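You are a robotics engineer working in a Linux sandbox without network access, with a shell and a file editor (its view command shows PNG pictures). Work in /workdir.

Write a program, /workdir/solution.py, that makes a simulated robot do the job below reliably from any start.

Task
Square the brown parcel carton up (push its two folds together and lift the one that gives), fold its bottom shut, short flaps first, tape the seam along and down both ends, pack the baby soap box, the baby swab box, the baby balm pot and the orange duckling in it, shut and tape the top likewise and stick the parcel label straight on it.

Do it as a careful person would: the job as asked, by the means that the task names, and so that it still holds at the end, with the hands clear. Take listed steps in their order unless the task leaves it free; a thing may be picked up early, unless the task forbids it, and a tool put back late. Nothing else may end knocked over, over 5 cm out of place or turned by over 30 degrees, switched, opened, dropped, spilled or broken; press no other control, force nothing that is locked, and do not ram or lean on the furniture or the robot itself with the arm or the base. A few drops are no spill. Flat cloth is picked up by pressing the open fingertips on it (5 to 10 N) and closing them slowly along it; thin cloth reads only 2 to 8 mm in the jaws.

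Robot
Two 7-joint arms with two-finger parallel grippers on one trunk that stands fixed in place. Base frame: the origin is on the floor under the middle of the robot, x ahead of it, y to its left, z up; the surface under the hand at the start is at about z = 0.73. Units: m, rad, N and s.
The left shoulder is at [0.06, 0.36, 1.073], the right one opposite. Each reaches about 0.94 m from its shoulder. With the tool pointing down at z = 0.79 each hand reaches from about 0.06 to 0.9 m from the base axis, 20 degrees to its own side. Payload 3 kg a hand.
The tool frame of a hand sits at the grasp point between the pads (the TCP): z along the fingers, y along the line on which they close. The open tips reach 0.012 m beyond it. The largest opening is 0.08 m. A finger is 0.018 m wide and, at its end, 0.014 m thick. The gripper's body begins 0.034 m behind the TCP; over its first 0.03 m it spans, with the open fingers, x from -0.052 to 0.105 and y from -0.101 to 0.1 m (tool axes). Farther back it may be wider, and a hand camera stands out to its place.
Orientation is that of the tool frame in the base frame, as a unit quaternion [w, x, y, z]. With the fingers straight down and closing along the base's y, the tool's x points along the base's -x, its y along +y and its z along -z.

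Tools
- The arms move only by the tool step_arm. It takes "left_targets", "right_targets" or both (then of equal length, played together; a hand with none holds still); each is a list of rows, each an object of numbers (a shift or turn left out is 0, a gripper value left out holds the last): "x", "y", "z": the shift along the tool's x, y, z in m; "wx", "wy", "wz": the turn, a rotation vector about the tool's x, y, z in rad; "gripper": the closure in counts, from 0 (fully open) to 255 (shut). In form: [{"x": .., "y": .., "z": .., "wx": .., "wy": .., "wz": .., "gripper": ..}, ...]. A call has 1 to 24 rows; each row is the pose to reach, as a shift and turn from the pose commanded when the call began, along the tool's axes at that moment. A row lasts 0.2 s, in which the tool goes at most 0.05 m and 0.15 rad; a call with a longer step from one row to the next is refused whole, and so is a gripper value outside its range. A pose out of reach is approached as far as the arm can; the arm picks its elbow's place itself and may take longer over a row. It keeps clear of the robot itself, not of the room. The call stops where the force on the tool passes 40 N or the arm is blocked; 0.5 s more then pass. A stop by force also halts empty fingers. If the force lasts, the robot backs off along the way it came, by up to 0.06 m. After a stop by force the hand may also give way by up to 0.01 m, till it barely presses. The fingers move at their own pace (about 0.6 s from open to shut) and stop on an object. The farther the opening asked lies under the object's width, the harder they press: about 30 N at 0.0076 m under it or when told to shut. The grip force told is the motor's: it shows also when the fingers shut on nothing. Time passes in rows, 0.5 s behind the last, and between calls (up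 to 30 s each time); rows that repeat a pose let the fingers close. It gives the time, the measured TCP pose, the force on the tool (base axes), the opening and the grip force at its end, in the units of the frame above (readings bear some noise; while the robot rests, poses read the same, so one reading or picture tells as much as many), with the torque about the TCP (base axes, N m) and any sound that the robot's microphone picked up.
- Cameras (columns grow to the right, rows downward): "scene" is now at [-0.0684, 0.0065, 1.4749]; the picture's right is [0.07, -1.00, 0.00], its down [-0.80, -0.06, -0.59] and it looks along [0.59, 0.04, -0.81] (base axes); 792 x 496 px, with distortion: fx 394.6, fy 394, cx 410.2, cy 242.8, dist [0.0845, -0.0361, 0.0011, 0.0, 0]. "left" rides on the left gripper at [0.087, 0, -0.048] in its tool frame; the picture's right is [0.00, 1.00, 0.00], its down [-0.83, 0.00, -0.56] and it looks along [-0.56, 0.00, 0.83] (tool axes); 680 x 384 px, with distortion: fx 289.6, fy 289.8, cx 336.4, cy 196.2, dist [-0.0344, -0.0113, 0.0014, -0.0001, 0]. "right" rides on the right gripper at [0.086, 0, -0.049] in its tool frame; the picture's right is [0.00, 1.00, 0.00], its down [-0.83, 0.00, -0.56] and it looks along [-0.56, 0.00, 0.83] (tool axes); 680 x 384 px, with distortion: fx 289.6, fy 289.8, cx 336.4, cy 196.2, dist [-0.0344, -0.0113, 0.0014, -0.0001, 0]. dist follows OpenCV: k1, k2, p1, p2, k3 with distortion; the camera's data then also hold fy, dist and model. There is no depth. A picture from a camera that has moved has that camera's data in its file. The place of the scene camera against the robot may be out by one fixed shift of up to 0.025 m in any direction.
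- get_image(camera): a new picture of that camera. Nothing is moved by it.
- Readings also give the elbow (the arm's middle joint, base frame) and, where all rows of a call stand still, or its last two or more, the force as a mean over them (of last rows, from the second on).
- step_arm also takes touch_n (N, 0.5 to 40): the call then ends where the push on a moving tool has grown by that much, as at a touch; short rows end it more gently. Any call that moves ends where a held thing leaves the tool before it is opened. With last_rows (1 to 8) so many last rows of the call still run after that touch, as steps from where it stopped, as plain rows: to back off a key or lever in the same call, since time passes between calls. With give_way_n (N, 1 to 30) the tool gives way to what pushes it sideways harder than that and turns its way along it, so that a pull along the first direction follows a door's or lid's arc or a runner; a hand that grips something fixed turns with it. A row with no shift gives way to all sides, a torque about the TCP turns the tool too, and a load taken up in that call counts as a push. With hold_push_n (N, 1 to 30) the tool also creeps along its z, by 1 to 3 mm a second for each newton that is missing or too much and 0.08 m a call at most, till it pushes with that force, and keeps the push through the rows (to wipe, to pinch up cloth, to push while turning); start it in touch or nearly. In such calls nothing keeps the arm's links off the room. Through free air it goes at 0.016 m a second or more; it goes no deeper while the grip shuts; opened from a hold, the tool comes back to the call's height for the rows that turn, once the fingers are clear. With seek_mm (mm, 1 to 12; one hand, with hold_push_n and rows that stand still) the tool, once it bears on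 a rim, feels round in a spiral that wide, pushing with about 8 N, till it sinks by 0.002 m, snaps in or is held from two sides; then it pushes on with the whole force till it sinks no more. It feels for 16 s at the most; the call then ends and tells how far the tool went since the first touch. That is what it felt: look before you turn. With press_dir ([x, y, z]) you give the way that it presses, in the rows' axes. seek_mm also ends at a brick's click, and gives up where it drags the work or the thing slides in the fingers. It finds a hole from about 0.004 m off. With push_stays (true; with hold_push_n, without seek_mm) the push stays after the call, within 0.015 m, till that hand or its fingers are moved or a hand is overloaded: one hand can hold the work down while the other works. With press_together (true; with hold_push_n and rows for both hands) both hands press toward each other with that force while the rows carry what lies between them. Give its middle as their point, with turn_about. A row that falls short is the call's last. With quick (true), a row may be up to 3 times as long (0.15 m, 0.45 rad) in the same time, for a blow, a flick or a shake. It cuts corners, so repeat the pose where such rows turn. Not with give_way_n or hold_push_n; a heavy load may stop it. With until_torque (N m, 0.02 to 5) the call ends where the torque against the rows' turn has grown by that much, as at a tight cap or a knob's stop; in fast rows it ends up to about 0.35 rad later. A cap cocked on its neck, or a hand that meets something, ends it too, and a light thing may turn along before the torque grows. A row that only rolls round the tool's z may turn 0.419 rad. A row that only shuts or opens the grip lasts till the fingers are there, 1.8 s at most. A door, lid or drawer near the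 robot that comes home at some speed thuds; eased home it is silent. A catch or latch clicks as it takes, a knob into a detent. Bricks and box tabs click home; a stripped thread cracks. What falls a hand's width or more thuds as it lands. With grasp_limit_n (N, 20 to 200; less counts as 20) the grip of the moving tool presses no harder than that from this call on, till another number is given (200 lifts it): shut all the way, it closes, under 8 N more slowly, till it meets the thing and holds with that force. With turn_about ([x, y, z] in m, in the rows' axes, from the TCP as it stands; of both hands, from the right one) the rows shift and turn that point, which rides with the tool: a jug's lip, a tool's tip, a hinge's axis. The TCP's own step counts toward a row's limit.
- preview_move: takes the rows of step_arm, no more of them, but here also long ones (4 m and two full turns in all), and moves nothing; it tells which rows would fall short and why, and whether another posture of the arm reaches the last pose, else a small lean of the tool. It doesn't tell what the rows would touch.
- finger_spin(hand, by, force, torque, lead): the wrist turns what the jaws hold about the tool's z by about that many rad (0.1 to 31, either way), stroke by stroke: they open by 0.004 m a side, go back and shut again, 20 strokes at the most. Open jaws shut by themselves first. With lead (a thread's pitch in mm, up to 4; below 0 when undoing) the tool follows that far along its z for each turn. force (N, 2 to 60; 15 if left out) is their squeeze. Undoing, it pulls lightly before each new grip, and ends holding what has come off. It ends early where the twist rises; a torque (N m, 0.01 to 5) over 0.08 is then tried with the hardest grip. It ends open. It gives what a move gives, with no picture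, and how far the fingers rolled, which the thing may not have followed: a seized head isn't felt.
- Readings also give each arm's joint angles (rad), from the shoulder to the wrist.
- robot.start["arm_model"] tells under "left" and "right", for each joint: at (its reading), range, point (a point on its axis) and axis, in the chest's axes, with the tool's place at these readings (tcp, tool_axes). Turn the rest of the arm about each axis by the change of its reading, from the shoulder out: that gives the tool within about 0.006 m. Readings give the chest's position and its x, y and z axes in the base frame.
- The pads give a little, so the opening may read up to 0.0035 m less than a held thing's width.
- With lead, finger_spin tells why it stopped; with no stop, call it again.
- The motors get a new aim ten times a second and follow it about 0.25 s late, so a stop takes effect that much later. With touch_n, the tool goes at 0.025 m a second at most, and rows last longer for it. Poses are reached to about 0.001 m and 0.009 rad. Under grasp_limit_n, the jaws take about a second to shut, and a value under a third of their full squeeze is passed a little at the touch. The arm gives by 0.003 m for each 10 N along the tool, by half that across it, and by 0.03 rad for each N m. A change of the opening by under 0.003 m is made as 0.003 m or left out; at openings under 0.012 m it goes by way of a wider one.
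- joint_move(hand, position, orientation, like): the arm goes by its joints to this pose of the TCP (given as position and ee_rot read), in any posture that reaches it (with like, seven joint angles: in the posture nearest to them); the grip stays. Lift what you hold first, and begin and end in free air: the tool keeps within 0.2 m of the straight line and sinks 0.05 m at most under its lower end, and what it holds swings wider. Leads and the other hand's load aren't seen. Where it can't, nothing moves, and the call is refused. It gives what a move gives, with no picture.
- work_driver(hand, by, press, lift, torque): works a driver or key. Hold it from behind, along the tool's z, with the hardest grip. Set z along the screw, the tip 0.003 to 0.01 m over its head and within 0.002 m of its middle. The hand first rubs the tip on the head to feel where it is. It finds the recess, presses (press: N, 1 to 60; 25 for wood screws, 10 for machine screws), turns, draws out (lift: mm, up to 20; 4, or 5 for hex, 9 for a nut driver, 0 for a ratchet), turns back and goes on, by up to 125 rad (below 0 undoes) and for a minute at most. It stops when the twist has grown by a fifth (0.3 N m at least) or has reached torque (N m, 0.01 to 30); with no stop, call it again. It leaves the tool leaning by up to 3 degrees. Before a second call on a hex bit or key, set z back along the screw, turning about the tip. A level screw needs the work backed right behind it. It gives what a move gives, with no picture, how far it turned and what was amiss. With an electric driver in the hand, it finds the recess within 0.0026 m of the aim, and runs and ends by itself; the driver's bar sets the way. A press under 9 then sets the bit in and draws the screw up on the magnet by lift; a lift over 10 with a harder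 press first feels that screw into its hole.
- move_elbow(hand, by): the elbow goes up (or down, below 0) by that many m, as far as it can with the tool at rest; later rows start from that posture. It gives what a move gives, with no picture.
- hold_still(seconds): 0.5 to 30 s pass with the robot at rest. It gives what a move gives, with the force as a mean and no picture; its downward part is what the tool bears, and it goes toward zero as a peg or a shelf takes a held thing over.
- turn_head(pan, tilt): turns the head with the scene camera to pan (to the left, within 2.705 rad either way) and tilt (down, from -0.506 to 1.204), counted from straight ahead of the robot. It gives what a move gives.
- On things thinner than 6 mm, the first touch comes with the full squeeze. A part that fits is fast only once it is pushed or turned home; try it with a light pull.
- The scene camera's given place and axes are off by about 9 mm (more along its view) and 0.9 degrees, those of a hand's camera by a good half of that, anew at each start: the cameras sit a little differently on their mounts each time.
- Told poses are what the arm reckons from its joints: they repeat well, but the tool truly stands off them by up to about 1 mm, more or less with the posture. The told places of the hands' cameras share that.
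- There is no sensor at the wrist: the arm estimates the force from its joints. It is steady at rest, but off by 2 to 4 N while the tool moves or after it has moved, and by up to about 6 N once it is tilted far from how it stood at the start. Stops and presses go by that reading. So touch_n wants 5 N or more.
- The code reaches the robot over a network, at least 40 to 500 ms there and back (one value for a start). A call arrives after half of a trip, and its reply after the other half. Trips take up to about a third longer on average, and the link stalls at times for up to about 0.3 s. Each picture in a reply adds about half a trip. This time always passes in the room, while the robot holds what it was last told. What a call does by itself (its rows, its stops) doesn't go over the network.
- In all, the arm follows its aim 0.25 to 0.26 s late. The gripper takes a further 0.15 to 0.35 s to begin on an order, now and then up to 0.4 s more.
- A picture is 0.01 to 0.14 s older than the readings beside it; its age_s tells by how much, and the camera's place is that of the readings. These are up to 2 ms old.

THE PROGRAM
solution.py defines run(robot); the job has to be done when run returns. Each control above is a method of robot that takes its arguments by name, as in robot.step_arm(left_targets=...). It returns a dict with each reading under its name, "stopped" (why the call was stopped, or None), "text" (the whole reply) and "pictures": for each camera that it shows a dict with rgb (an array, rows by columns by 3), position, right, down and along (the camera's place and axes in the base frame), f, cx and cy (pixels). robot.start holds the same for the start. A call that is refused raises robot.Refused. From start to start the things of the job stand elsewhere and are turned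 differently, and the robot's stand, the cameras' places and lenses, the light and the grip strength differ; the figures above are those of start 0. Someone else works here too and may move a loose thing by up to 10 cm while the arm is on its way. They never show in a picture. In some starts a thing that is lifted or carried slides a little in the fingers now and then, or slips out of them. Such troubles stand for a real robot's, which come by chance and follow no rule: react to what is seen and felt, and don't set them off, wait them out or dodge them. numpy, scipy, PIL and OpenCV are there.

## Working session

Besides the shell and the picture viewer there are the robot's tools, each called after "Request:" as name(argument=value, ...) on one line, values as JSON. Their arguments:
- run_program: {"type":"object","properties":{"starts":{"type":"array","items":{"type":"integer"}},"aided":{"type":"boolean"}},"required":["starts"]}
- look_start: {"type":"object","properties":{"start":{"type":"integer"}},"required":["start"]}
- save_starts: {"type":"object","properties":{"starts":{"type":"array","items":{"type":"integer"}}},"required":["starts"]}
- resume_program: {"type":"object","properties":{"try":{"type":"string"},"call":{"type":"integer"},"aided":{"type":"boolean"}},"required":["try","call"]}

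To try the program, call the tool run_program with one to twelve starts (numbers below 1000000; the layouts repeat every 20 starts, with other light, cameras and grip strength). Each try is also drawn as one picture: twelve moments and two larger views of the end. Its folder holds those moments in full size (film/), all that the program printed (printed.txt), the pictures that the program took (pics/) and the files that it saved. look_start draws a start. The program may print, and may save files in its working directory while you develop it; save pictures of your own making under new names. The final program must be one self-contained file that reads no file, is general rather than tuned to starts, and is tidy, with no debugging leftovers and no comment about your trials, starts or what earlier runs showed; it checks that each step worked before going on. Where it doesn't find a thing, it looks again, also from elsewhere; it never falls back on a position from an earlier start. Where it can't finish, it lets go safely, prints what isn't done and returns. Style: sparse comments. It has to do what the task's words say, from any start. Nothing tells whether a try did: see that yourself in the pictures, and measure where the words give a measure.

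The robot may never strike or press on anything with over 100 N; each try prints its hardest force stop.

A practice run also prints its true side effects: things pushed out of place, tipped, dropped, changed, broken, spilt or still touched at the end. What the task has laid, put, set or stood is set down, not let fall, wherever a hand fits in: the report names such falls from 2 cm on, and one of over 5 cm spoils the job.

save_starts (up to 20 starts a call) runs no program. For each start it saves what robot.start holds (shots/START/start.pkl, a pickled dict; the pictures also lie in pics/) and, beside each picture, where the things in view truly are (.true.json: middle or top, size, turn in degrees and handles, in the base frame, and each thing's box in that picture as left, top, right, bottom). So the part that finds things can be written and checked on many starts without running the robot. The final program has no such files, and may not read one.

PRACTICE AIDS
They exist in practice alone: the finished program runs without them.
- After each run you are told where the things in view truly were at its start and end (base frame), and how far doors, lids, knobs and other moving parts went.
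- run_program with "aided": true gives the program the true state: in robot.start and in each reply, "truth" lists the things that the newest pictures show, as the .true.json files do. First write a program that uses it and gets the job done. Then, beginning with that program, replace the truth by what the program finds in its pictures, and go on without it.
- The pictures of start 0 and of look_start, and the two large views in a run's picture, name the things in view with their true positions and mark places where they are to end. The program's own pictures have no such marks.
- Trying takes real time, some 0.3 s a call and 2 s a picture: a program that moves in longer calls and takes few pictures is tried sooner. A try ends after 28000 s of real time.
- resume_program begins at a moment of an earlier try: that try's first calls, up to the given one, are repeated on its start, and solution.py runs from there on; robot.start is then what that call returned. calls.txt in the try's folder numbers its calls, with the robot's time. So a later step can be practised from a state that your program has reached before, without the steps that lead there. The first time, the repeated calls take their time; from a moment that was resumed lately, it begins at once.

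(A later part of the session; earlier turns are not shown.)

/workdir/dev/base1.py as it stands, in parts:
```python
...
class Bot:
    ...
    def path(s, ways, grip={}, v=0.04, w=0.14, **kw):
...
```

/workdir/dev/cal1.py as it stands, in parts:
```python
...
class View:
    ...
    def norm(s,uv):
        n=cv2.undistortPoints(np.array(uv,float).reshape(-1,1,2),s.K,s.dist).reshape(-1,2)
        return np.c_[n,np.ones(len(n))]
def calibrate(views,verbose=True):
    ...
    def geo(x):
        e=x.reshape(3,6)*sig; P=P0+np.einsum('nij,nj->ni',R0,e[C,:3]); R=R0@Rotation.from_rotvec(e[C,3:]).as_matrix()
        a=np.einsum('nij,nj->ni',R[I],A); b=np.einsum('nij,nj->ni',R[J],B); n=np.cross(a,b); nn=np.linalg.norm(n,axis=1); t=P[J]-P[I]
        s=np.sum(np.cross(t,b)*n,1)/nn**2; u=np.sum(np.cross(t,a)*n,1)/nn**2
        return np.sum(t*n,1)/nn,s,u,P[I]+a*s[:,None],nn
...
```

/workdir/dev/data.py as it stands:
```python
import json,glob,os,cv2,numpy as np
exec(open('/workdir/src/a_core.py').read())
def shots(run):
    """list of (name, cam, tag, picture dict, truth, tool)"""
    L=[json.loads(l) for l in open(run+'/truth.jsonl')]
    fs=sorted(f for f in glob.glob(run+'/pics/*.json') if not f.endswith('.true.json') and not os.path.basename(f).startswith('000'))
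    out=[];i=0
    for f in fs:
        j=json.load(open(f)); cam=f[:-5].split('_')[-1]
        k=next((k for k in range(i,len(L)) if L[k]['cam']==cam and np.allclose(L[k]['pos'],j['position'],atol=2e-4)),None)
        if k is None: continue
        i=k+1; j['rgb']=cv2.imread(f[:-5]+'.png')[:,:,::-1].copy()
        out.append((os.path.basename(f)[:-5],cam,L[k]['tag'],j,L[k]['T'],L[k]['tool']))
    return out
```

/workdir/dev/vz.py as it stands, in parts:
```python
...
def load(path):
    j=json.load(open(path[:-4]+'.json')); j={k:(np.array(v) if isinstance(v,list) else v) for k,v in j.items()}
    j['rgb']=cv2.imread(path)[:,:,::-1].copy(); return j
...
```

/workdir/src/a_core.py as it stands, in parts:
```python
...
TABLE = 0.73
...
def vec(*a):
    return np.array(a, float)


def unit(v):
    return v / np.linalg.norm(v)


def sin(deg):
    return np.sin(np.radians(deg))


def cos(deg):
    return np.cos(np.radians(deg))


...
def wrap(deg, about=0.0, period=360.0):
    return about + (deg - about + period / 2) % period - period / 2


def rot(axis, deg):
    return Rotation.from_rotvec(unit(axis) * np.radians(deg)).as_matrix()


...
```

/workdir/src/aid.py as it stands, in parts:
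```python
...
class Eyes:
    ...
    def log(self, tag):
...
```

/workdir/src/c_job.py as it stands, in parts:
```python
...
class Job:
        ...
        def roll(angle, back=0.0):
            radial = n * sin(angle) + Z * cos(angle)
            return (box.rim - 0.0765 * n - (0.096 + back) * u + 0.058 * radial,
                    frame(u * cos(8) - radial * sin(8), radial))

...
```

```bash
cd /workdir; cat > src/b_see.py <<'E'


# Shapes. A model maps its parameters (x, y, yaw, ...) to convex parts, each a list of points.

def block(xs, ys, zs):
    return np.array(list(itertools.product(xs, ys, zs)), float)


def drum(x, y, radius, zs):
    return np.array([(x + radius * cos(a), y + radius * sin(a), z) for a in range(0, 360, 18) for z in zs])


def egg(centre, radii):
    return centre + radii * np.array([(cos(a) * cos(b), sin(a) * cos(b), sin(b))
                                      for a in range(0, 360, 24) for b in range(-75, 76, 30)])


def sheet(corner, side, other):
    return corner + block((0, 1), (0, 1), (-0.00175, 0.00175)) @ np.array([side, other, unit(np.cross(side, other))])


def placed(pose, parts):
    R = rot(Z, pose[2])
    return [vec(pose[0], pose[1], TABLE) + part @ R.T for part in parts]


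def rigid(*parts):
    return lambda pose: placed(pose, parts)


def lying_carton(pose):
    """Placed by its near fold; pose[3] is the angle in that fold."""
    long, short, fold = 0.21 * X, 0.15 * vec(cos(pose[3]), 0, sin(pose[3])), 0.00175 * Z
    return placed(pose, [sheet(corner - half * Y, side, 2 * half * Y) for corner, side, half in (
        (fold, long, 0.1305), (fold + long, short, 0.1265), (3 * fold, short, 0.1265), (3 * fold + short, long, 0.1305))])


def standing_carton(height):
    """pose[3] is the corner's angle, pose[4:] the inward bend of the upper flaps: two short ones, two long ones."""
    def model(pose):
        axes = np.array([X, vec(cos(pose[3]), sin(pose[3]), 0), Z])
        parts = [block((-0.1085, 0.1085), (-0.0783, 0.0783), (0, height - 0.002)) @ axes]
        for (k, s), bend in zip(itertools.product((0, 1), (-1, 1)), pose[4:]):
            out, along = s * axes[k], axes[1 - k] * (0.074, 0.105)[k]
            hinge = out * (0.1065, 0.0765)[k] + (height - (0.004, 0)[k]) * Z
            parts.append(sheet(hinge - along, 2 * along, 0.0755 * (Z * cos(bend) - out * sin(bend))))
        return placed(pose, parts)
    return model


# Colours. Each maps log(R/G), log(G/B) and the brightness to evidence from -1 to 1.

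def least(*terms):
    return np.clip(np.minimum.reduce(terms), -1, 1)


def wood(a, b, v):
    return least((a + b - 0.25) / 0.1, (v - 30) / 20)


def card(a, b, v):
    warm = np.clip(least((a + b - 0.28) / 0.1, (a - 0.25 * (a + b)) / 0.04, (v - 20) / 15), 0, 1)
    return warm * least((0.445 - a / np.maximum(a + b, 0.1)) / 0.04) - 0.6 * (1 - warm)


def tape_brown(a, b, v):
    return least((a + b - 0.72) / 0.12, (a - 0.25) / 0.05)


def blue(a, b, v):
    return least((-a - b - 0.3) / 0.3, (-b - 0.12) / 0.15, (v - 40) / 20)


def yellow(a, b, v):
    return least((b - a - 0.5) / 0.4, (a + 0.1) / 0.1)


def teal(a, b, v):
    return least((-a - 0.25) / 0.4, (b + 0.28) / 0.1)


def pale(a, b, v):
    return least((0.17 - b) / 0.15, (a + 0.2) / 0.1, (v - 60) / 25)


def orange(a, b, v):
    return least((a - 0.45) / 0.15, (b - 0.2) / 0.1)


def white(a, b, v):
    return least((v * np.exp(-np.maximum(a + b, 0)) - 120) / 70)


class View:
    """A picture without distortion, and where it was taken from."""

    def __init__(self, camera, picture):
        self.camera = camera
        self.K = np.array([[picture['f'], 0, picture['cx']], [0, picture['fy'], picture['cy']], [0, 0, 1]])
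        self.rgb = cv2.undistort(np.ascontiguousarray(picture['rgb']), self.K, vec(*picture['dist']))
        self.eye = vec(*picture['position'])
        self.R = np.column_stack([picture['right'], picture['down'], picture['along']])
        smooth = cv2.GaussianBlur(self.rgb.astype(np.float32), (0, 0), 0.7)
        self.tints = -np.diff(np.log(smooth + 4))
        self.value = smooth.max(2)
        self.maps = {}

    def correct(self, mount, cast):
        self.eye, self.R = self.eye + self.R @ mount[:3], self.R @ Rotation.from_rotvec(mount[3:]).as_matrix()
        self.tints -= cast
        return self

    def depth(self, points):
        return (points - self.eye) @ self.R[:, 2]

    def project(self, points):
        q = (points - self.eye) @ (self.R @ self.K.T)
        return q[..., :2] / np.maximum(q[..., 2:], 0.01)

    def rays(self, pixels):
        rays = np.c_[pixels, np.ones(len(pixels))] @ np.linalg.inv(self.K).T
        return rays / np.linalg.norm(rays, axis=1)[:, None]

    def sees(self, pixels):
        return np.all((pixels > 2) & (pixels < vec(*self.rgb.shape[1::-1]) - 3), -1)

    def evidence(self, colour, pixels, blur=0):
        if (colour, blur) not in self.maps:
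            sharp = colour(self.tints[..., 0], self.tints[..., 1], self.value).astype(np.float32)
            self.maps[colour, blur] = cv2.GaussianBlur(sharp, (0, 0), blur) if blur else sharp
        return ndimage.map_coordinates(self.maps[colour, blur], [pixels[..., 1], pixels[..., 0]], order=1)

    def outline(self, parts, count):
        """About count places on the silhouette, as weights on the parts' points, and the outward normals there."""
        pixels = self.project(np.vstack(parts))
        mask = np.zeros(self.rgb.shape[:2], np.uint8)
        edges, first = [], 0
        for part in parts:
            hull = first + cv2.convexHull(pixels[first:first + len(part)].astype(np.float32), returnPoints=False)[:, 0]
            cv2.fillConvexPoly(mask, np.int32(pixels[hull] * 16), 1, shift=4)
            edges += zip(hull, np.roll(hull, -1))
            first += len(part)
        i, j = np.array(edges).T
        lengths = np.linalg.norm(pixels[j] - pixels[i], axis=1)
        ends = np.cumsum(lengths)
        way = np.linspace(0, ends[-1], 8 * count + 2)[1:-1]
        k = np.searchsorted(ends, way)
        t, rows = (ends[k] - way) / lengths[k], np.arange(len(k))
        weights = np.zeros((len(k), len(pixels)))
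        weights[rows, i[k]], weights[rows, j[k]] = t, 1 - t
        normals = (pixels[j] - pixels[i])[k, ::-1] * (1, -1) / lengths[k, None]
        free = np.all([ndimage.map_coordinates(mask, (weights @ pixels + d * normals).T[::-1], order=0) == 0 for d in (2, 5)], 0)
        keep = np.nonzero(free)[0]
        keep = keep[::max(1, len(keep) // count)]
        depths = self.depth(np.vstack(parts))
        weights = weights[keep] / np.maximum(depths, 0.01)
        return weights / weights.sum(1)[:, None], normals[keep]


def fit(model, guess, spread, views, colour, reach):
    """Move the model until its outline lies on the colour's borders. Gives the pose and the share that agrees."""
    guess, spread = vec(*guess), vec(*spread)
    x = np.zeros(len(guess))
    for reach in np.geomspace(reach, 0.003, 7):
        parts = model(guess + x * spread)
        points = np.vstack(parts)
        nudged = np.array([np.vstack(model(guess + (x + d) * spread)) for d in 1e-3 * np.eye(len(x))])
        slopes, gaps, weights, agree = [], [], [], []
        for view in views:
            mix, normals = view.outline(parts, 120)
            seen = view.sees(view.project(mix @ points)) & (view.depth(mix @ points) > 0.04)
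            if not seen.any():
                continue
            mix, normals = mix[seen], normals[seen]
            at = view.project(mix @ points)
            scale = view.K[0, 0] / np.median(view.depth(mix @ points))
            span = int(max(3, reach * scale))
            w = max(3, span // 2)
            profile = view.evidence(colour, at[:, None] + (np.arange(-span - w, span + w) + 0.5)[:, None] * normals[:, None])
            total = np.pad(np.cumsum(profile, 1), ((0, 0), (1, 0)))
            step = (2 * total[:, w:-w] - total[:, :-2 * w] - total[:, 2 * w:]) / (2 * w)
            offsets = np.arange(-span, span + 1)
            best = np.argmax(step * (1 - 0.3 * (offsets / span) ** 2), 1)
            peak = step[np.arange(len(best)), best]
            near = np.maximum(step - 0.6 * peak[:, None], 0) * (abs(offsets - offsets[best, None]) <= w) + 1e-9
            gap = near @ offsets / near.sum(1)
            slopes.append(np.sum((view.project(mix @ nudged) - at) * normals, -1).T * 1e3 / span)
            gaps.append(gap / span)
            weights.append(np.clip(2 * peak - 0.3, 0, 1) * (0.2 if view.camera == 'scene' else 1))
            agree.append((peak > 0.25) & (abs(gap) < 1.5 + 0.001 * scale))
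        if not gaps:
            return guess, 0.0
        slopes, gaps, weights = np.vstack(slopes), np.concatenate(gaps), np.concatenate(weights)
        dx = np.zeros(len(x))
        for width in (1, 0.5, 0.3, 0.3):
            w = 4 * weights / (1 + ((gaps - slopes @ dx) / width) ** 2) ** 2
            dx = np.linalg.solve(slopes.T * w @ slopes + np.eye(len(x)), slopes.T @ (w * gaps) - x)
        x += dx
    return guess + x * spread, np.concatenate(agree).mean()


def search(model, guess, spread, views, colour, step, radius, turns=(0,)):
    """Try the model all over a square round the guess and refine the best few places."""
    grid = np.arange(-radius, radius + step / 2, step)
    shifts = block(grid, grid, (0,))
    poses, scores = [], []
    for turn in turns:
        pose = vec(*guess) + turn * np.eye(len(guess))[2]
        parts, score = model(pose), 0
        for view in views:
            mix, normals = view.outline(parts, 30)
            points = mix @ np.vstack(parts)
            across = normals @ view.R[:, :2].T * step
            blur = round(0.5 * step * view.K[0, 0] / max(view.eye[2] - points[:, 2].mean(), 0.1) + 0.5)
            for side in (-1, 1):
                score -= side * view.evidence(colour, view.project(shifts[:, None] + points + side * across), blur).sum(1)
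        poses.append(pose + np.pad(shifts[:, :2], ((0, 0), (0, len(pose) - 2))))
        scores.append(score + np.zeros(len(shifts)))
    poses, scores, fits = np.vstack(poses), np.concatenate(scores), []
    for _ in range(3):
        pose = poses[np.argmax(scores)]
        fits.append(fit(model, pose, spread, views, colour, 2 * step))
        scores[(np.linalg.norm(poses[:, :2] - pose[:2], axis=1) < 2.5 * step) & (abs(poses[:, 2] - pose[2]) < 15)] = -np.inf
    return max(fits, key=lambda found: found[1])


def mount_errors(views):
    """How each camera sits off its told pose: the shifts and turns that make the rays to shared features meet."""
    sift, features = cv2.SIFT_create(contrastThreshold=0.012), []
    for view in views:
        points, marks = sift.detectAndCompute(cv2.cvtColor(view.rgb, cv2.COLOR_RGB2GRAY), None)
        features.append((view.rays(np.array([p.pt for p in points]) - 0.25), np.sqrt(marks / marks.sum(1)[:, None]),
                         np.array([p.size for p in points])))
    pairs = []
    for (i, one), (j, two) in itertools.combinations(enumerate(views), 2):
        if np.linalg.norm(one.eye - two.eye) < 0.03:
            continue
        (rays1, marks1, sizes1), (rays2, marks2, sizes2) = features[i], features[j]
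        planes = np.cross(two.eye - one.eye, rays1 @ one.R.T)
        astray = abs(planes @ two.R @ rays2.T) > 0.05 * np.linalg.norm(planes, axis=1)[:, None]
        unlike = np.sqrt(np.maximum(2 - 2 * marks1 @ marks2.T, 0)) + 2 * astray
        best, (first, second) = unlike.argmin(1), np.partition(unlike, 1)[:, :2].T
        for k in np.nonzero((first < 0.75 * second) & (first < 0.45) & (unlike.argmin(0)[best] == np.arange(len(best))))[0]:
            pairs.append((i, j, rays1[k], rays2[best[k]], max(sizes1[k], sizes2[best[k]])))
    scales = np.repeat([[0.004, 0.007], [0.004, 0.007], [0.015, 0.015]], 3, 1)
    cameras = [CAMERAS.index(view.camera) for view in views]
    eyes, Rs = np.array([view.eye for view in views]), np.array([view.R for view in views])

    def meet(x, i, j, rays1, rays2):
        errors = (x.reshape(3, 6) * scales)[cameras]
        eye, R = eyes + np.einsum('nij,nj->ni', Rs, errors[:, :3]), Rs @ Rotation.from_rotvec(errors[:, 3:]).as_matrix()
        a, b, base = np.einsum('nij,nj->ni', R[i], rays1), np.einsum('nij,nj->ni', R[j], rays2), eye[j] - eye[i]
        normal = np.cross(a, b)
        sine = np.linalg.norm(normal, axis=1) + 1e-9
        far1, far2 = (np.sum(np.cross(base, ray) * normal, 1) / sine ** 2 for ray in (b, a))
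        return np.sum(base * normal, 1) / sine, far1, far2, eye[i] + a * far1[:, None], sine

    *matches, sizes = map(np.array, zip(*pairs))
    x = np.zeros(18)
    _, far1, far2, points, sine = meet(x, *matches)
    keep = (far1 > 0.15) & (far2 > 0.15) & (abs(points[:, 2] - TABLE - 0.135) < 0.165) & (points[:, 0] < 1.05) & (sine > 0.1)
    matches, noise = [m[keep] for m in matches], (np.hypot(far1, far2) * (0.25 + 0.06 * sizes) / 290)[keep]
    for width in (8, 3, 1.2):
        x = least_squares(lambda x: np.r_[meet(x, *matches)[0] / noise, x], x, loss='cauchy', f_scale=width).x
    return dict(zip(CAMERAS, x.reshape(3, 6) * scales))


def colour_cast(views):
    """The camera's tint, from how the wood of the table looks in it."""
    points = block(np.arange(0.25, 0.8, 0.01), np.arange(-0.8, 0.5, 0.01), (TABLE,))
    tints = []
    for view in views:
        pixels = view.project(points)
        u, v = np.int32(pixels[view.sees(pixels)]).T
        tints.append(cv2.blur(view.tints, (5, 5))[v, u])
    a, b = np.vstack(tints).T
    warm = (abs(a + b - 0.55) < 0.25) & (abs(a - b) < 0.2)
    table = warm & (a - b > np.percentile((a - b)[warm], 65) - 0.04)
    return vec(np.median(a[table]) - 0.245, np.median(b[table]) - 0.26)


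CAMERAS = ('left', 'right', 'scene')
E
cat > dev/see.py <<'E'
exec(open('/workdir/dev/data.py').read()); exec(open('/workdir/src/b_see.py').read())
import pickle,time
np.set_printoptions(precision=2,suppress=True,linewidth=200)
def calib(run):
    f=run+'/cal.pkl'
    if not os.path.exists(f):
        S=[s for s in shots(run) if s[2]=='survey']; V=[View(c,p) for n,c,tag,p,T,_ in S[:13]]; E=mount_errors(V)
        pickle.dump({c:(E[c],colour_cast([v for v in V if v.camera==c])) for c in CAMERAS},open(f,'wb'))
    return pickle.load(open(f,'rb'))
def views(run,cal=None):
    C=calib(cal or run); S=shots(run); V=[]
    for n,c,tag,p,T,tool in S:
        v=View(c,p).correct(*C[c]); v.name,v.tag,v.T,v.tool=n,tag,T,tool; V.append(v)
    return V
def draw(view,parts,colour=None,col=(255,0,255)):
    im=view.rgb.copy()
    if colour:
        view.evidence(colour,np.zeros((1,2))); im=cv2.cvtColor(((view.maps[colour,0]+1)*127).astype(np.uint8),cv2.COLOR_GRAY2RGB)
    mix,n=view.outline(parts,200)
    for p in view.project(mix@np.vstack(parts)): cv2.circle(im,tuple(np.int32(np.clip(p,-1e4,1e4)*16)),10,col,-1,shift=4)
    return im
def sheetpng(ims,cols,path='/tmp/m.png',sc=1):
    H=max(i.shape[0] for i in ims);W=max(i.shape[1] for i in ims); G=np.zeros((-(-len(ims)//cols)*H,cols*W,3),np.uint8)
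    for k,i in enumerate(ims): G[k//cols*H:k//cols*H+i.shape[0],k%cols*W:k%cols*W+i.shape[1]]=i
    cv2.imwrite(path,cv2.resize(G,None,fx=sc,fy=sc,interpolation=cv2.INTER_AREA)[:,:,::-1])
SURV=[f'runs/074_start{s}' for s in (0,1,2,10,12,17)]+['runs/075_start19','runs/075_start25']
E
cat > dev/t1.py <<'E'
exec(open('/workdir/dev/see.py').read())
M={'baby soap box':(rigid(block((-.04,.04),(-.026,.026),(.008,.04))),yellow,range(0,180,30)),
'baby swab box':(rigid(block((-.037,.037),(-.024,.024),(.008,.05))),teal,range(0,180,30)),
'baby balm pot':(rigid(drum(0,0,.0255,(.008,.048))),pale,(0,)),
'orange duckling':(rigid(egg(vec(0,0,.024),vec(.025,.02,.016)),egg(vec(.011,0,.0435),.0115)),orange,range(0,360,45)),
'parcel label':(rigid(block((-.038,.038),(-.057,.057),(.075,.0751))),white,range(0,180,20))}
for run in SURV:
    V=views(run); T={}; [T.update(v.T) for v in V]; L=[v for v in V if v.camera=='left']; R=[v for v in V if v.camera=='right']; print(run,calib(run)['left'][1],calib(run)['right'][1])
    for n,(m,c,turns) in M.items():
        t0=time.time(); x,s=search(m,(0.55,0.15,0),(.02,.02,30),L[::2],c,0.01,0.32,turns); t=T[n]; t1=time.time()-t0
        e=lambda x:np.r_[(x[:2]-t['centre'][:2])*1e3,wrap(x[2]-t['yaw'],0,360 if 'duck' in n else 180)*('pot' not in n)]
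        print('  %-16s'%n,e(x),'%.2f %.1fs'%(s,t1),'R',e(fit(m,x,(.02,.02,30),R,c,0.006)[0]))
    t0=time.time(); x,s=search(lying_carton,(0.36,-0.17,0,2),(.03,.03,10,1),R[1:4],card,0.02,0.26,range(-60,61,10)); t=T['c']
    print('  flat',(x[:2]+0.105*rot(Z,t['yaw'])[:2,0]-t['centre'][:2])*1e3,x[2:]-(t['yaw'],0),'%.2f %.1fs'%(s,time.time()-t0))
E
python3 dev/t1.py
```

```text
runs/074_start0 [ 0.01 -0.01] [ 0.02 -0.  ]
  baby soap box    [ 0.01 -1.62  0.28] 0.90 0.3s R [ 1.27 -5.21 -0.77]
  baby swab box    [-0.11 -1.31  0.17] 0.99 0.3s R [ 3.79 -4.41 -1.15]
  baby balm pot    [ 387.28 -208.1     0.  ] 0.34 0.1s R [ 387.28 -214.09    0.  ]
  orange duckling  [ 0.22 -1.06 -4.2 ] 0.78 0.4s R [ 2.13 -8.66 -0.32]
  parcel label     [-0.63 -1.18  0.4 ] 0.95 0.4s R [ 0.31 -4.46  0.83]
  flat [ 1.87 -2.15] [-0.1   2.29] 0.91 0.2s
runs/074_start1 [0.03 0.02] [0.03 0.07]
  baby soap box    [-0.38 -1.85 -0.14] 0.96 0.3s R [-0.51 -1.47 -0.19]
  baby swab box    [-0.12 -1.04 -0.5 ] 0.78 0.3s R [-0.44 -1.36 -0.27]
  baby balm pot    [ 0.11 -2.63 -0.  ] 0.79 0.1s R [-0.63  0.4  -0.  ]
  orange duckling  [-1.35  0.4   7.37] 0.92 0.5s R [-0.59 -2.36 -4.46]
  parcel label     [-0.91 -1.79 -0.2 ] 0.88 0.4s R [-0.63 -1.89  0.  ]
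  flat [ 1.07 -1.27] [0.1  2.18] 0.79 0.2s
runs/074_start2 [-0.03 -0.03] [-0.05 -0.03]
  baby soap box    [ 0.68 -0.96 -0.58] 0.93 0.3s R [ 0.52  0.55 -0.06]
  baby swab box    [-0.32  0.19 -0.22] 0.96 0.3s R [0.65 0.2  0.35]
  baby balm pot    [ 0.71 -1.32  0.  ] 0.93 0.1s R [0.11 2.21 0.  ]
  orange duckling  [-1.99 -1.24  5.91] 0.88 0.5s R [-1.14 -3.54 -4.23]
  parcel label     [-1.18  0.17 -0.25] 0.99 0.4s R [-0.55  0.63  0.4 ]
  flat [ 0.53 -0.13] [0.63 3.14] 0.90 0.2s
runs/074_start10 [0.03 0.01] [0.03 0.01]
  baby soap box    [ 1.27 -0.8  -0.09] 0.98 0.3s R [1.27 0.18 0.53]
  baby swab box    [ 0.88 -0.76  0.01] 0.95 0.3s R [ 0.86 -0.35  0.38]
  baby balm pot    [ 0.77 -1.07 -0.  ] 0.91 0.1s R [ 0.7   1.01 -0.  ]
  orange duckling  [-1.54  2.2  -0.35] 0.69 0.5s R [-0.81 -0.51 -8.87]
  parcel label     [1.02 0.21 0.28] 1.00 0.4s R [1.22 0.51 0.42]
  flat [1.46 0.89] [0.03 2.74] 0.77 0.2s
runs/074_start12 [0.04 0.01] [0.03 0.  ]
  baby soap box    [ 2.13  1.56 -0.65] 0.82 0.3s R [ 0.79  2.97 -0.3 ]
  baby swab box    [ 1.24  0.16 -0.57] 0.94 0.3s R [-0.22  2.7  -0.54]
  baby balm pot    [ 0.74  0.9  -0.  ] 0.60 0.1s R [ 0.51  3.28 -0.  ]
  orange duckling  [ 1.35  0.25 -5.38] 0.88 0.4s R [ 1.24 -2.73 -0.61]
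  parcel label     [-0.83  0.66  0.02] 0.96 0.4s R [0.73 1.3  0.43]
  flat [-1.53  1.94] [-0.25  2.96] 0.87 0.2s
runs/074_start17 [0.08 0.09] [0.04 0.05]
  baby soap box    [ 0.83  0.4  -0.73] 0.75 0.3s R [ 2.62 -1.16 -0.25]
  baby swab box    [ 2.25  0.78 -1.22] 0.88 0.3s R [ 1.28  0.43 -0.73]
  baby balm pot    [ 0.81  0.31 -0.  ] 0.90 0.1s R [ 0.09  2.67 -0.  ]
  orange duckling  [ 1.6  -0.63 -1.98] 0.83 0.5s R [  2.14  -3.9  -14.33]
  parcel label     [ 1.35 -0.53 -0.23] 0.99 0.5s R [ 0.8  -2.44 -0.23]
  flat [1.19 0.69] [-0.16  2.33] 0.86 0.2s
runs/075_start19 [0.05 0.07] [0.05 0.08]
  baby soap box    [ 0.84 -0.32  0.43] 0.68 0.3s R [ 1.19 -1.87  0.66]
  baby swab box    [ 0.89  0.16 -0.08] 0.96 0.3s R [ 0.29  0.79 -0.13]
  baby balm pot    [0.91 0.66 0.  ] 0.96 0.1s R [0.01 1.49 0.  ]
  orange duckling  [-1.25 -1.6  -0.92] 0.85 0.5s R [  0.54  -5.73 -16.11]
  parcel label     [-1.58  1.19  0.02] 0.96 0.4s R [-0.71 -0.87  0.16]
  flat [0.29 1.5 ] [-0.62  2.19] 0.89 0.2s
runs/075_start25 [0.03 0.03] [0.03 0.05]
  baby soap box    [-0.23 -0.64  0.51] 0.90 0.3s R [-0.    2.72 -0.49]
  baby swab box    [ 0.83 -0.56  0.34] 0.86 0.3s R [0.8  1.88 0.57]
  baby balm pot    [ 0.43 -1.25 -0.  ] 0.87 0.1s R [-1.39  4.68 -0.  ]
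  orange duckling  [ 0.63 -0.62 -1.08] 0.91 0.5s R [-0.22 -2.31 -9.85]
  parcel label     [-0.05 -0.71 -0.39] 0.99 0.4s R [ 0.39  1.12 -0.06]
  flat [1.46 3.96] [-0.52  2.52] 0.89 0.2s
```

```bash
cd /workdir; cat > dev/t2.py <<'E'
exec(open('/workdir/dev/see.py').read())
lab=rigid(block((-.038,.038),(-.057,.057),(.075,.0751)))
for run in SURV:
    V=views(run); T={}; [T.update(v.T) for v in V]; t=T['parcel label']; o=run[-2:]
    for v in V[1:13]:
        x0=(*t['centre'][:2],t['yaw'])
        if not v.sees(v.project(lab(x0)[0])).all(): o+='|    -     -'; continue
        x,s=fit(lab,x0,(.02,.02,30),[v],white,0.008); e=(x[:2]-x0[:2])*1e3
        o+='|%5.1f %5.1f'%tuple(e) if s>0.7 else '|    ?     ?'
    print(o)
E
python3 dev/t2.py
```

```text
t0|    -     -|    -     -| -0.5  -5.5|    -     -|    -     -|    -     -| -1.4  -0.7| -2.6  -2.0| -2.0  -0.7|    -     -| -0.1  -1.8| -1.1  -1.8
t1|    -     -| -1.2  -2.1| -0.5  -2.4| -0.4  -1.8| -0.8  -1.7|    -     -|    ?     ?| -0.7  -1.9| -0.9  -1.5| -0.7  -1.7| -1.0  -1.9| -0.9  -1.6
t2|    -     -|    ?     ?| -1.0   0.4|  0.2   0.8|    -     -| -0.7   0.7|    -     -| -2.3  -1.7| -2.8   2.4| -0.9   0.7|    -     -| -1.4  -0.9
10|    -     -|  0.4   1.2|  1.2   0.7|  1.6   0.4|  1.3   0.7|  1.3   0.3|    -     -|  0.9   0.3| -0.1   0.3|  2.0   0.2|  1.5   0.2|  0.5   0.3
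12|    -     -|  1.0   1.5|  1.0   1.5|  0.5   0.9|  0.6   1.6|    -     -|    -     -| -1.0  -0.7| -0.8   1.8|  0.7   0.5|  0.8   0.0|  2.4  -1.0
17|    -     -|    -     -|  0.9  -2.7|    -     -|    -     -|    -     -|    -     -|  0.1  -2.8|  1.0  -0.7|    -     -|  2.2  -0.8|    -     -
19|    -     -| -2.4  -0.5| -1.5  -1.9| -1.4  -1.1|  0.9  -0.2|    -     -|    -     -| -2.2   0.2| -1.8   1.0|  0.1   1.2|  1.1   0.7| -1.1  -0.6
25|    -     -| -0.0   1.5|  0.2   2.2|  0.4   1.5|  0.4   1.0|    -     -|    -     -|  0.1  -0.5|  0.0  -0.8|  0.2  -1.1| -0.6  -0.7| -0.0  -0.3
```

```bash
cd /workdir; cat > dev/t3.py <<'E'
exec(open('/workdir/dev/see.py').read())
src=open('/workdir/src/b_see.py').read().replace("    return dict(zip(CAMERAS, x.reshape(3, 6) * scales))","    return dict(zip(CAMERAS, x.reshape(3, 6) * scales)), meet(x,*matches), matches, noise, cameras"); exec(src)
for run in SURV:
    S=[s for s in shots(run) if s[2]=='survey']; V=[View(c,p) for n,c,tag,p,T,_ in S[:13]]
    E,(gap,f1,f2,P,sine),M,noise,cams=mount_errors(V); cams=np.array(cams); ok=(abs(gap/noise)<2)&(sine>0.3)
    o=run[-2:]
    for a,b in ((0,0),(1,1),(1,0)):
        k=ok&(cams[M[0]]==a)&(cams[M[1]]==b); z=(P[k,2]-0.73)*1e3
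        o+=' | %d%d '%(a,b)+' '.join('%3d'%c for c in np.histogram(z,np.arange(-7,14,2))[0])+' lab %.1f'%np.median(z[abs(z-75)<8]-75)
    print(o)
E
python3 dev/t3.py 2>/dev/null
```

```text
t0 | 00   4   6  11  14  10   7  17  20  25  33 lab -0.7 | 11   1   0   6  10   8   3   9  25  36  29 lab 3.8 | 10  10  11  17  12  19  30  28  36  85  74 lab -1.8
t1 | 00   5   2  11   9   8   7   7   8   4   9 lab 0.6 | 11   2   6  17  19  18  10  13  19  17  32 lab 1.0 | 10   1   9  12  17   9  12  19  10  21  18 lab 0.3
t2 | 00   3   1   4   4  21  10  15  12  13  13 lab 1.6 | 11   1   4  13  12  13  15  10  11  27  52 lab 1.8 | 10   3   9   8  13   9  15  22  36  24  39 lab 1.5
10 | 00   2   3   4   4  13  10  17  29  14  16 lab 1.2 | 11   1   2   9   8  17   8  17  21  24  35 lab 1.3 | 10   1   0   5  12   7  16  31  39  50  65 lab 0.7
12 | 00   2   5  10  14  17  14  16  25  20  25 lab 0.9 | 11   2   3   3   4   9   9   9  14  26  68 lab 1.6 | 10   2   3   8  13  10  14  22  36  95  85 lab 1.6
17 | 00  11  10  15  16  18  11  36  30  36  30 lab 0.9 | 11   1   3   9   6   8   8   9  20  22  30 lab 1.3 | 10   6  14  19  32  22  19  39  65 114  57 lab 2.0
19 | 00   4   7  17  37  28  29  21  29  31  24 lab -0.4 | 11   0   0   5   8   6   8  22  20  28  27 lab -0.4 | 10   1   5   1  13  20  17  43  60  75  54 lab -0.4
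25 | 00   0   3   4  17  30  11  16  24  18  23 lab 1.4 | 11   0   0   0   3   1   6  17  16  22  50 lab 2.1 | 10   0   0   6   4   3   6  12  19  23  70 lab 2.5
```

```bash
cd /workdir; python3 - <<'E'
s=open('src/b_see.py').read()
s=s.replace("""    guess, spread = vec(*guess), vec(*spread)
    x = np.zeros(len(guess))
    for reach in np.geomspace(reach, 0.003, 7):
        parts = model(guess + x * spread)
        points = np.vstack(parts)
        nudged = np.array([np.vstack(model(guess + (x + d) * spread)) for d in 1e-3 * np.eye(len(x))])
""","""    guess, spread = vec(*guess), vec(*spread)
    x = np.zeros(len(guess) + 1)    # in units of spread; the last is how far the blur swells the outline
    for reach in np.geomspace(reach, 0.003, 7):
        pose = guess + x[:-1] * spread
        parts = model(pose)
        points = np.vstack(parts)
        nudged = np.array([np.vstack(model(pose + d)) for d in 1e-3 * np.diag(spread)])
""")
s=s.replace("""            gap = near @ offsets / near.sum(1)
            slopes.append(np.sum((view.project(mix @ nudged) - at) * normals, -1).T * 1e3 / span)
""","""            gap = near @ offsets / near.sum(1) - 0.2 * x[-1]
            slopes.append(np.c_[np.sum((view.project(mix @ nudged) - at) * normals, -1).T * 1e3, np.full(len(at), 0.2)] / span)
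""")
s=s.replace("return guess + x * spread, np.conc","return guess + x[:-1] * spread, np.conc")
open('src/b_see.py','w').write(s)
E
cat > dev/t4.py <<'E'
exec(open('/workdir/dev/see.py').read())
def truth_pose(T):
    c=T['c']; ang=next((T[k]['now'] if k!='c back wall' else 180-T[k]['now'] for k in ('c left wall','c right wall','c back wall') if k in T),89)
    up=c['centre'][2]<0.82; Q=rot(Z,c['yaw']); u,n=Q[:,0],Q[:,1]
    ctr=vec(*c['centre'])+0.0765*(cos(ang)*u+sin(ang)*n*(-1 if up else 1)); e='top' if up else 'bottom'
    g=lambda s: T.get('c %s %s flap'%(s,e),{}).get('now',np.nan)
    return up,vec(ctr[0],ctr[1],c['yaw'],180-ang if up else ang,g('left'),g('right'),*((g('back'),g('front')) if up else (g('front'),g('back'))))
if __name__=='__main__':
  ims=[]; rng=np.random.default_rng(0)
  for run in ('065','067','070','071','072','073'):
    V=views(f'runs/{run}_start19','runs/075_start19'); last=None
    for v,w in zip(V,V[1:]):
        if v.tag=='box' and v.camera=='right':
            T={**v.T,**w.T}
            if 'c' not in T: continue
            up,t=truth_pose(T); g=np.nan_to_num(t,nan=80)
            if last is not None and abs(g-last).max()<1: continue
            last=g; m=standing_carton(0.1135 if up else 0.1865); g0=g+rng.normal(size=8)*(.02,.02,4,0,5,5,5,5); g0[3]=90
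            t0=time.time(); x,s=search(m,g0,(.03,.03,10,1,8,8,8,8),[v,w],card,0.015,0.12,(-10,0,10))
            print(run,v.name,t[2:].round(),'err',(x-t)[:2]*1e3,(x-t)[2:].round(1),'%.2f %.1fs'%(s,time.time()-t0)); ims.append(draw(v,m(x),card))
  sheetpng(ims[:16],4,sc=0.65)
E
python3 dev/t4.py
```

```text
065 103_right [-90.  89.   0.  -0.   0.  -2.] err [3.22 4.93] [ 0.   0.5  2.6 -2.9 -2.6  2.3] 0.86 0.1s
065 119_right [-90.  89.  63.  64.   0.  -2.] err [ 7.05 -0.08] [ -0.4   0.4 -11.   -1.2  -5.1   4.5] 0.81 0.1s
065 147_right [-91.  89.  88.  88.  52.  45.] err [-0.24  1.11] [-0.5  0.6 -0.5  6.8  3.6  0.5] 0.79 0.1s
065 162_right [-146.   89.   88.   87.   52.   45.] err [1.44 0.74] [-0.3  1.2 -2.2  1.1  2.9  0.5] 0.81 0.1s
067 105_right [-89.  89.  -0.  -0.   0.  -2.] err [3.05 3.3 ] [-0.7  0.2  2.6 -3.  -2.6  2.1] 0.87 0.1s
067 121_right [-90.  90.  63.  64.   0.  -2.] err [6.85 0.16] [-0.1  0.4  1.8 -2.6 -5.3  4.7] 0.81 0.1s
067 148_right [-91.  89.  88.  87.  52.  45.] err [0.04 1.46] [-0.5  0.1  0.2  3.3  3.7  0.8] 0.86 0.1s
067 163_right [-146.   89.   88.   87.   52.   45.] err [0.77 1.15] [ -0.3   0.5  -1.6 -10.2   5.    0.4] 0.76 0.1s
070 166_right [-146.   89.   88.   87.   52.   45.] err [0.61 1.2 ] [ -0.1   0.2   3.2 -11.3   3.4   4.7] 0.76 0.1s
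070 216_right [-146.   90.   90.   90.   90.   90.] err [-0.38 -0.58] [-0.3  1.  -2.9  4.7 -0.8  7.5] 0.77 0.1s
070 231_right [-180.   90.   90.   90.   90.   90.] err [1.72 0.37] [-0.   0.2 -7.7  3.2  2.2  5. ] 0.75 0.1s
070 259_right [ 0. 90. -1.  1.  1.  0.] err [2.97 2.32] [-0.4 -0.3 -3.2  2.8 -1.7  2.3] 0.82 0.1s
070 271_right [  0.  90.  -1.   1. -39. -39.] err [ 3.16 -1.41] [-0.4 -0.1 -3.5  3.5  2.7 -3.5] 0.69 0.1s
070 284_right [-90.  90.  -1.  -0. -39. -39.] err [2.19 3.67] [-0.6 -0.1  2.2 -1.9 -4.5  6.6] 0.78 0.1s
071 288_right [-90.  90.  -1.  -0. -39. -39.] err [2.13 4.26] [-0.6 -0.2  3.1 -2.9 -4.5  6.6] 0.75 0.1s
071 301_right [-90.  90. -44. -44. -39. -39.] err [2.03 4.18] [ -0.5  -0.1   0.5 -11.3  -2.9   4.2] 0.69 0.1s
072 349_right [-90.  90. -44. -44. -39. -39.] err [2.13 1.36] [ 0.   0.3 -1.6 -1.8 -2.9  4.6] 0.71 0.1s
073 405_right [-90.  90. -44. -44. -39. -39.] err [1.23 3.38] [-0.1 -0.2  1.1 -9.6 -1.5  3.4] 0.74 0.1s
073 419_right [-90.  90.  63.  64. -39. -39.] err [-2.26 -0.58] [-0.1  0.9 -3.5  5.5  2.9 -6.1] 0.78 0.1s
073 447_right [-91.  90.  87.  87.  51.  45.] err [0.   2.36] [-0.8 -0.4  1.6 -0.3  4.4  1.2] 0.85 0.1s
073 461_right [-146.   90.   87.   87.   51.   45.] err [1.1  1.95] [-0.   0.2  9.1 -1.   4.2  5. ] 0.82 0.1s
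073 513_right [-146.   90.   90.   90.   90.   90.] err [-1.18  0.32] [-0.2 -0.4  4.5  1.9  0.2 -3.3] 0.82 0.1s
073 527_right [180.  90.  90.  90.  90.  90.] err [0.68 0.29] [ 0.  -1.1 -0.9 -7.4  2.  -4.3] 0.88 0.1s
```

View /tmp/m.png

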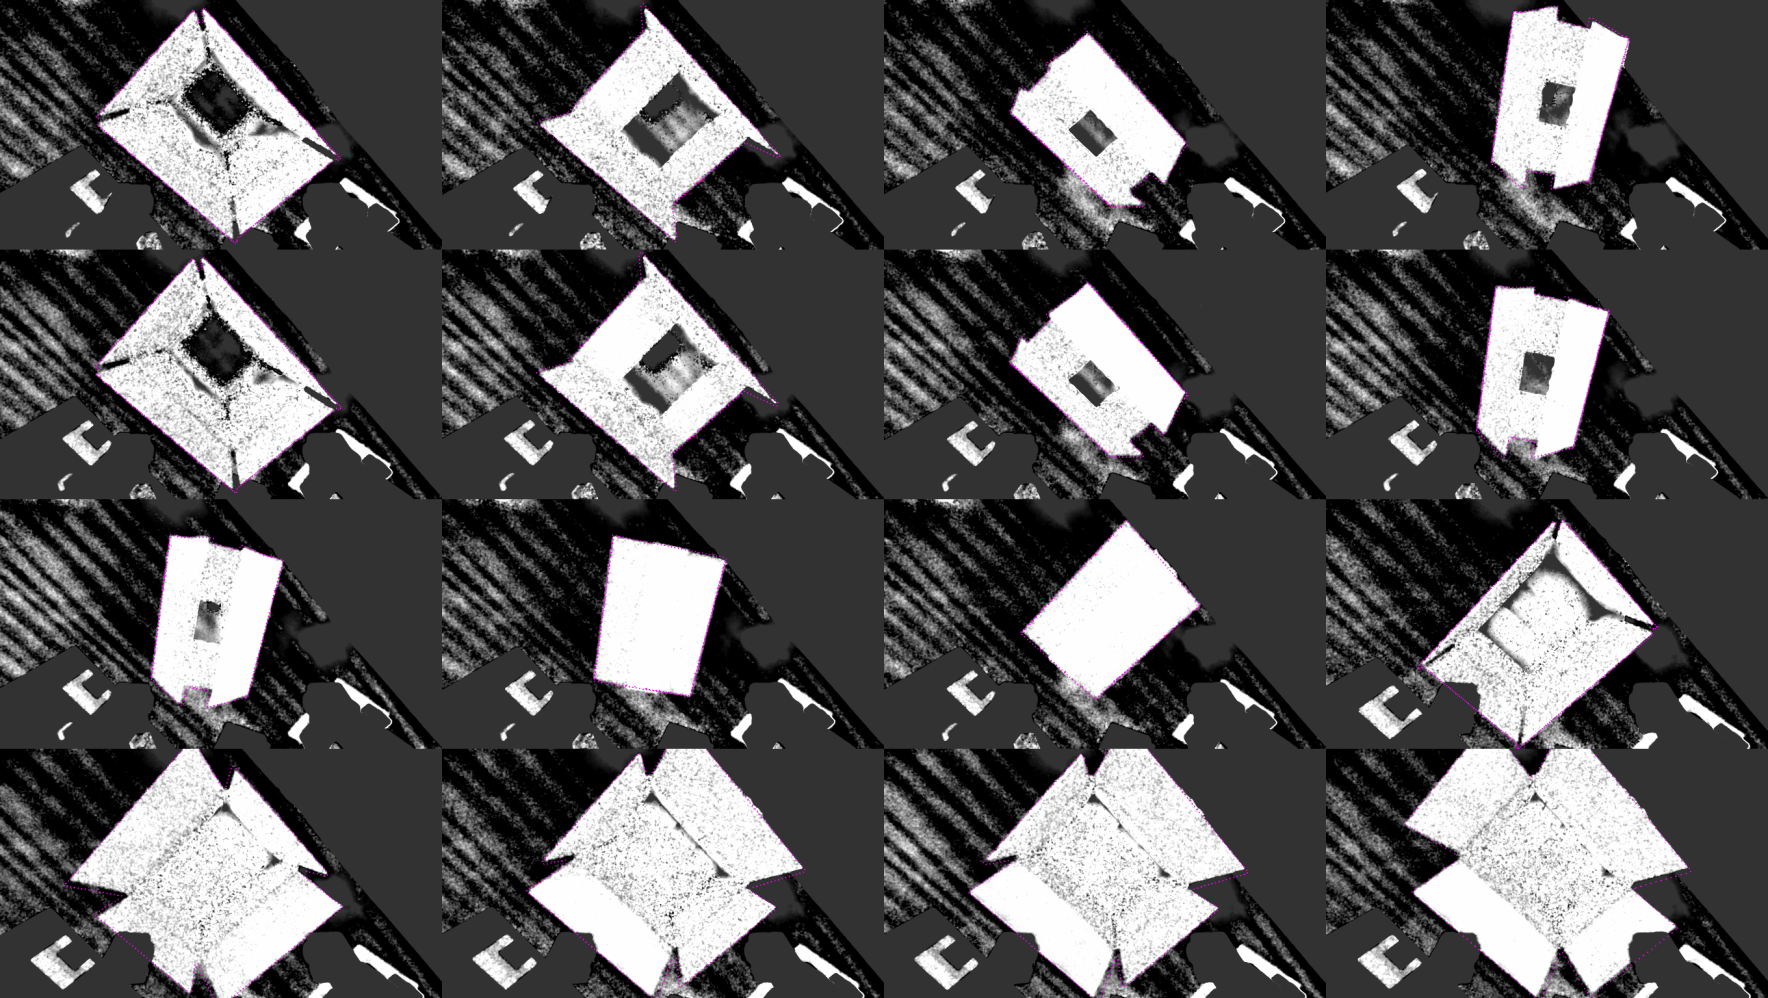

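```bash
cd /workdir; cat > dev/t5.py <<'E'
exec(open('/workdir/dev/see.py').read())
ims=[]
def gun(p): return placed(p,[block((p[3],p[4]),(p[5]-p[6],p[5]+p[6]),(0.029-p[7],0.029+p[7])),drum(p[8],p[9],p[10],(p[11],p[11]+1e-4))])
def duck(p): return placed(p,[egg(vec(p[3],0,p[4]),p[5:8]),egg(vec(p[8],0,p[9]),p[10]),egg(vec(p[11],0,p[12]),0.004),egg(vec(p[13],0,p[14]),0.004)])
for run in SURV+['runs/070_start19','runs/073_start19','runs/072_start19']:
    V=views(run,run if run in SURV else 'runs/075_start19')
    G=[v for v in V if v.camera=='right' and 'blue tape gun' in v.T and v.T['blue tape gun']['centre'][2]<0.76]
    if G:
        t=G[-1].T['blue tape gun']; G=[v for v in G if v.T['blue tape gun']['centre']==t['centre']]; r=vec(*t['centre'])+rot(Z,t['yaw'])@vec(.141,-.05,0)
        x,s=fit(gun,(r[0],r[1],t['yaw'],-0.295,-0.165,0.033,0.011,0.016,-0.109,0.058,0.036,0.056),(1e-5,1e-5,1e-3)+(.005,)*9,G,blue,0.01)
        print(run,len(G),(x[3:]*1e3).round(1),'%.2f'%s)
        if run[-2:] in('19','t0'): ims+=[draw(G[0],gun(x)),draw(G[0],gun(x),blue)]
    G=[v for v in V if v.camera=='left' and 'orange duckling' in v.T]
    if G and run[5:8]!='073':
        t=G[-1].T['orange duckling']; G=[v for v in G if v.T['orange duckling']['centre']==t['centre']]
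        x,s=fit(duck,(*t['centre'][:2],t['yaw'],0,.024,.022,.02,.016,.011,.0435,.0115,.022,.042,-.022,.033),(1e-5,1e-5,1e-3)+(.003,)*12,G,orange,0.005)
        print('      duck',len(G),(x[3:]*1e3).round(1),'%.2f'%s)
        if run[5:8]=='072': ims+=[draw(g,duck(x)) for g in G[-2:]]
sheetpng(ims[:2]+ims[-4:],2)
E
python3 dev/t5.py
```

```text
runs/074_start0 2 [-291.6 -163.3   31.9    8.    17.  -104.5   57.4   35.6   53.6] 0.97
      duck 6 [ -2.6  18.3  25.9  19.6  15.3  11.1  39.5  12.3  26.3  37.8 -29.4  28.5] 0.99
runs/074_start1 1 [-293.3 -165.2   30.2    7.8   15.2 -105.9   59.4   35.7   56.2] 1.00
      duck 6 [  0.   22.6  25.5  19.1  15.6  12.8  43.2  12.7  27.5  41.2 -26.5  32.5] 0.99
runs/074_start2 1 [-292.2 -164.    32.4    8.8   14.8 -106.1   60.7   35.5   57.1] 0.98
      duck 6 [  0.3  20.4  25.9  19.4  11.3  12.3  42.2  12.3  28.6  40.7 -25.7  32. ] 0.99
runs/074_start10 1 [-291.2 -163.8   31.2    8.6   15.2 -106.    60.4   35.5   57.2] 0.97
      duck 6 [ -0.6  19.9  26.1  19.8  14.4  12.2  42.4  12.4  27.7  40.5 -26.9  31.4] 0.86
runs/074_start12 3 [-293.  -164.6   34.4   10.4   12.3 -104.8   60.7   35.9   52.5] 0.98
      duck 6 [ -1.9  22.1  26.1  18.7  16.3  12.4  42.3  13.3  25.9  41.1 -28.3  30.9] 0.98
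runs/074_start17 3 [-291.9 -164.8   32.7    9.1   14.  -103.9   59.4   36.    51.9] 0.91
      duck 6 [ -2.7  16.5  26.   19.6  13.1  10.5  41.2  10.8  24.7  38.3 -29.   29.2] 0.96
runs/075_start19 3 [-292.  -164.5   32.8    8.5   15.1 -104.4   60.    35.7   52.6] 0.98
      duck 6 [ -0.5  18.3  25.1  19.4  15.7  12.4  41.5  11.3  26.6  38.5 -27.   28.7] 0.91
runs/075_start25 1 [-291.5 -162.9   32.6   10.1   15.  -104.4   59.3   35.6   56.9] 0.99
      duck 6 [ -1.1  20.8  25.9  19.5  15.4  12.8  40.9  12.   27.2  40.7 -27.7  31.4] 0.97
runs/070_start19 1 [-295.  -163.3   34.1    9.5   15.7 -105.7   59.1   35.7   57.4] 1.00
      duck 2 [ -0.4  18.4  26.2  19.9  14.3  13.1  42.   12.1  28.3  42.1 -26.   32.9] 0.98
runs/073_start19 1 [-295.  -166.2   32.1   10.1   15.6 -105.6   61.    35.8   55.4] 0.96
      duck 6 [ -0.1  19.1  26.3  20.   13.7  13.1  42.3  11.7  28.6  41.  -26.9  31.3] 0.89
```

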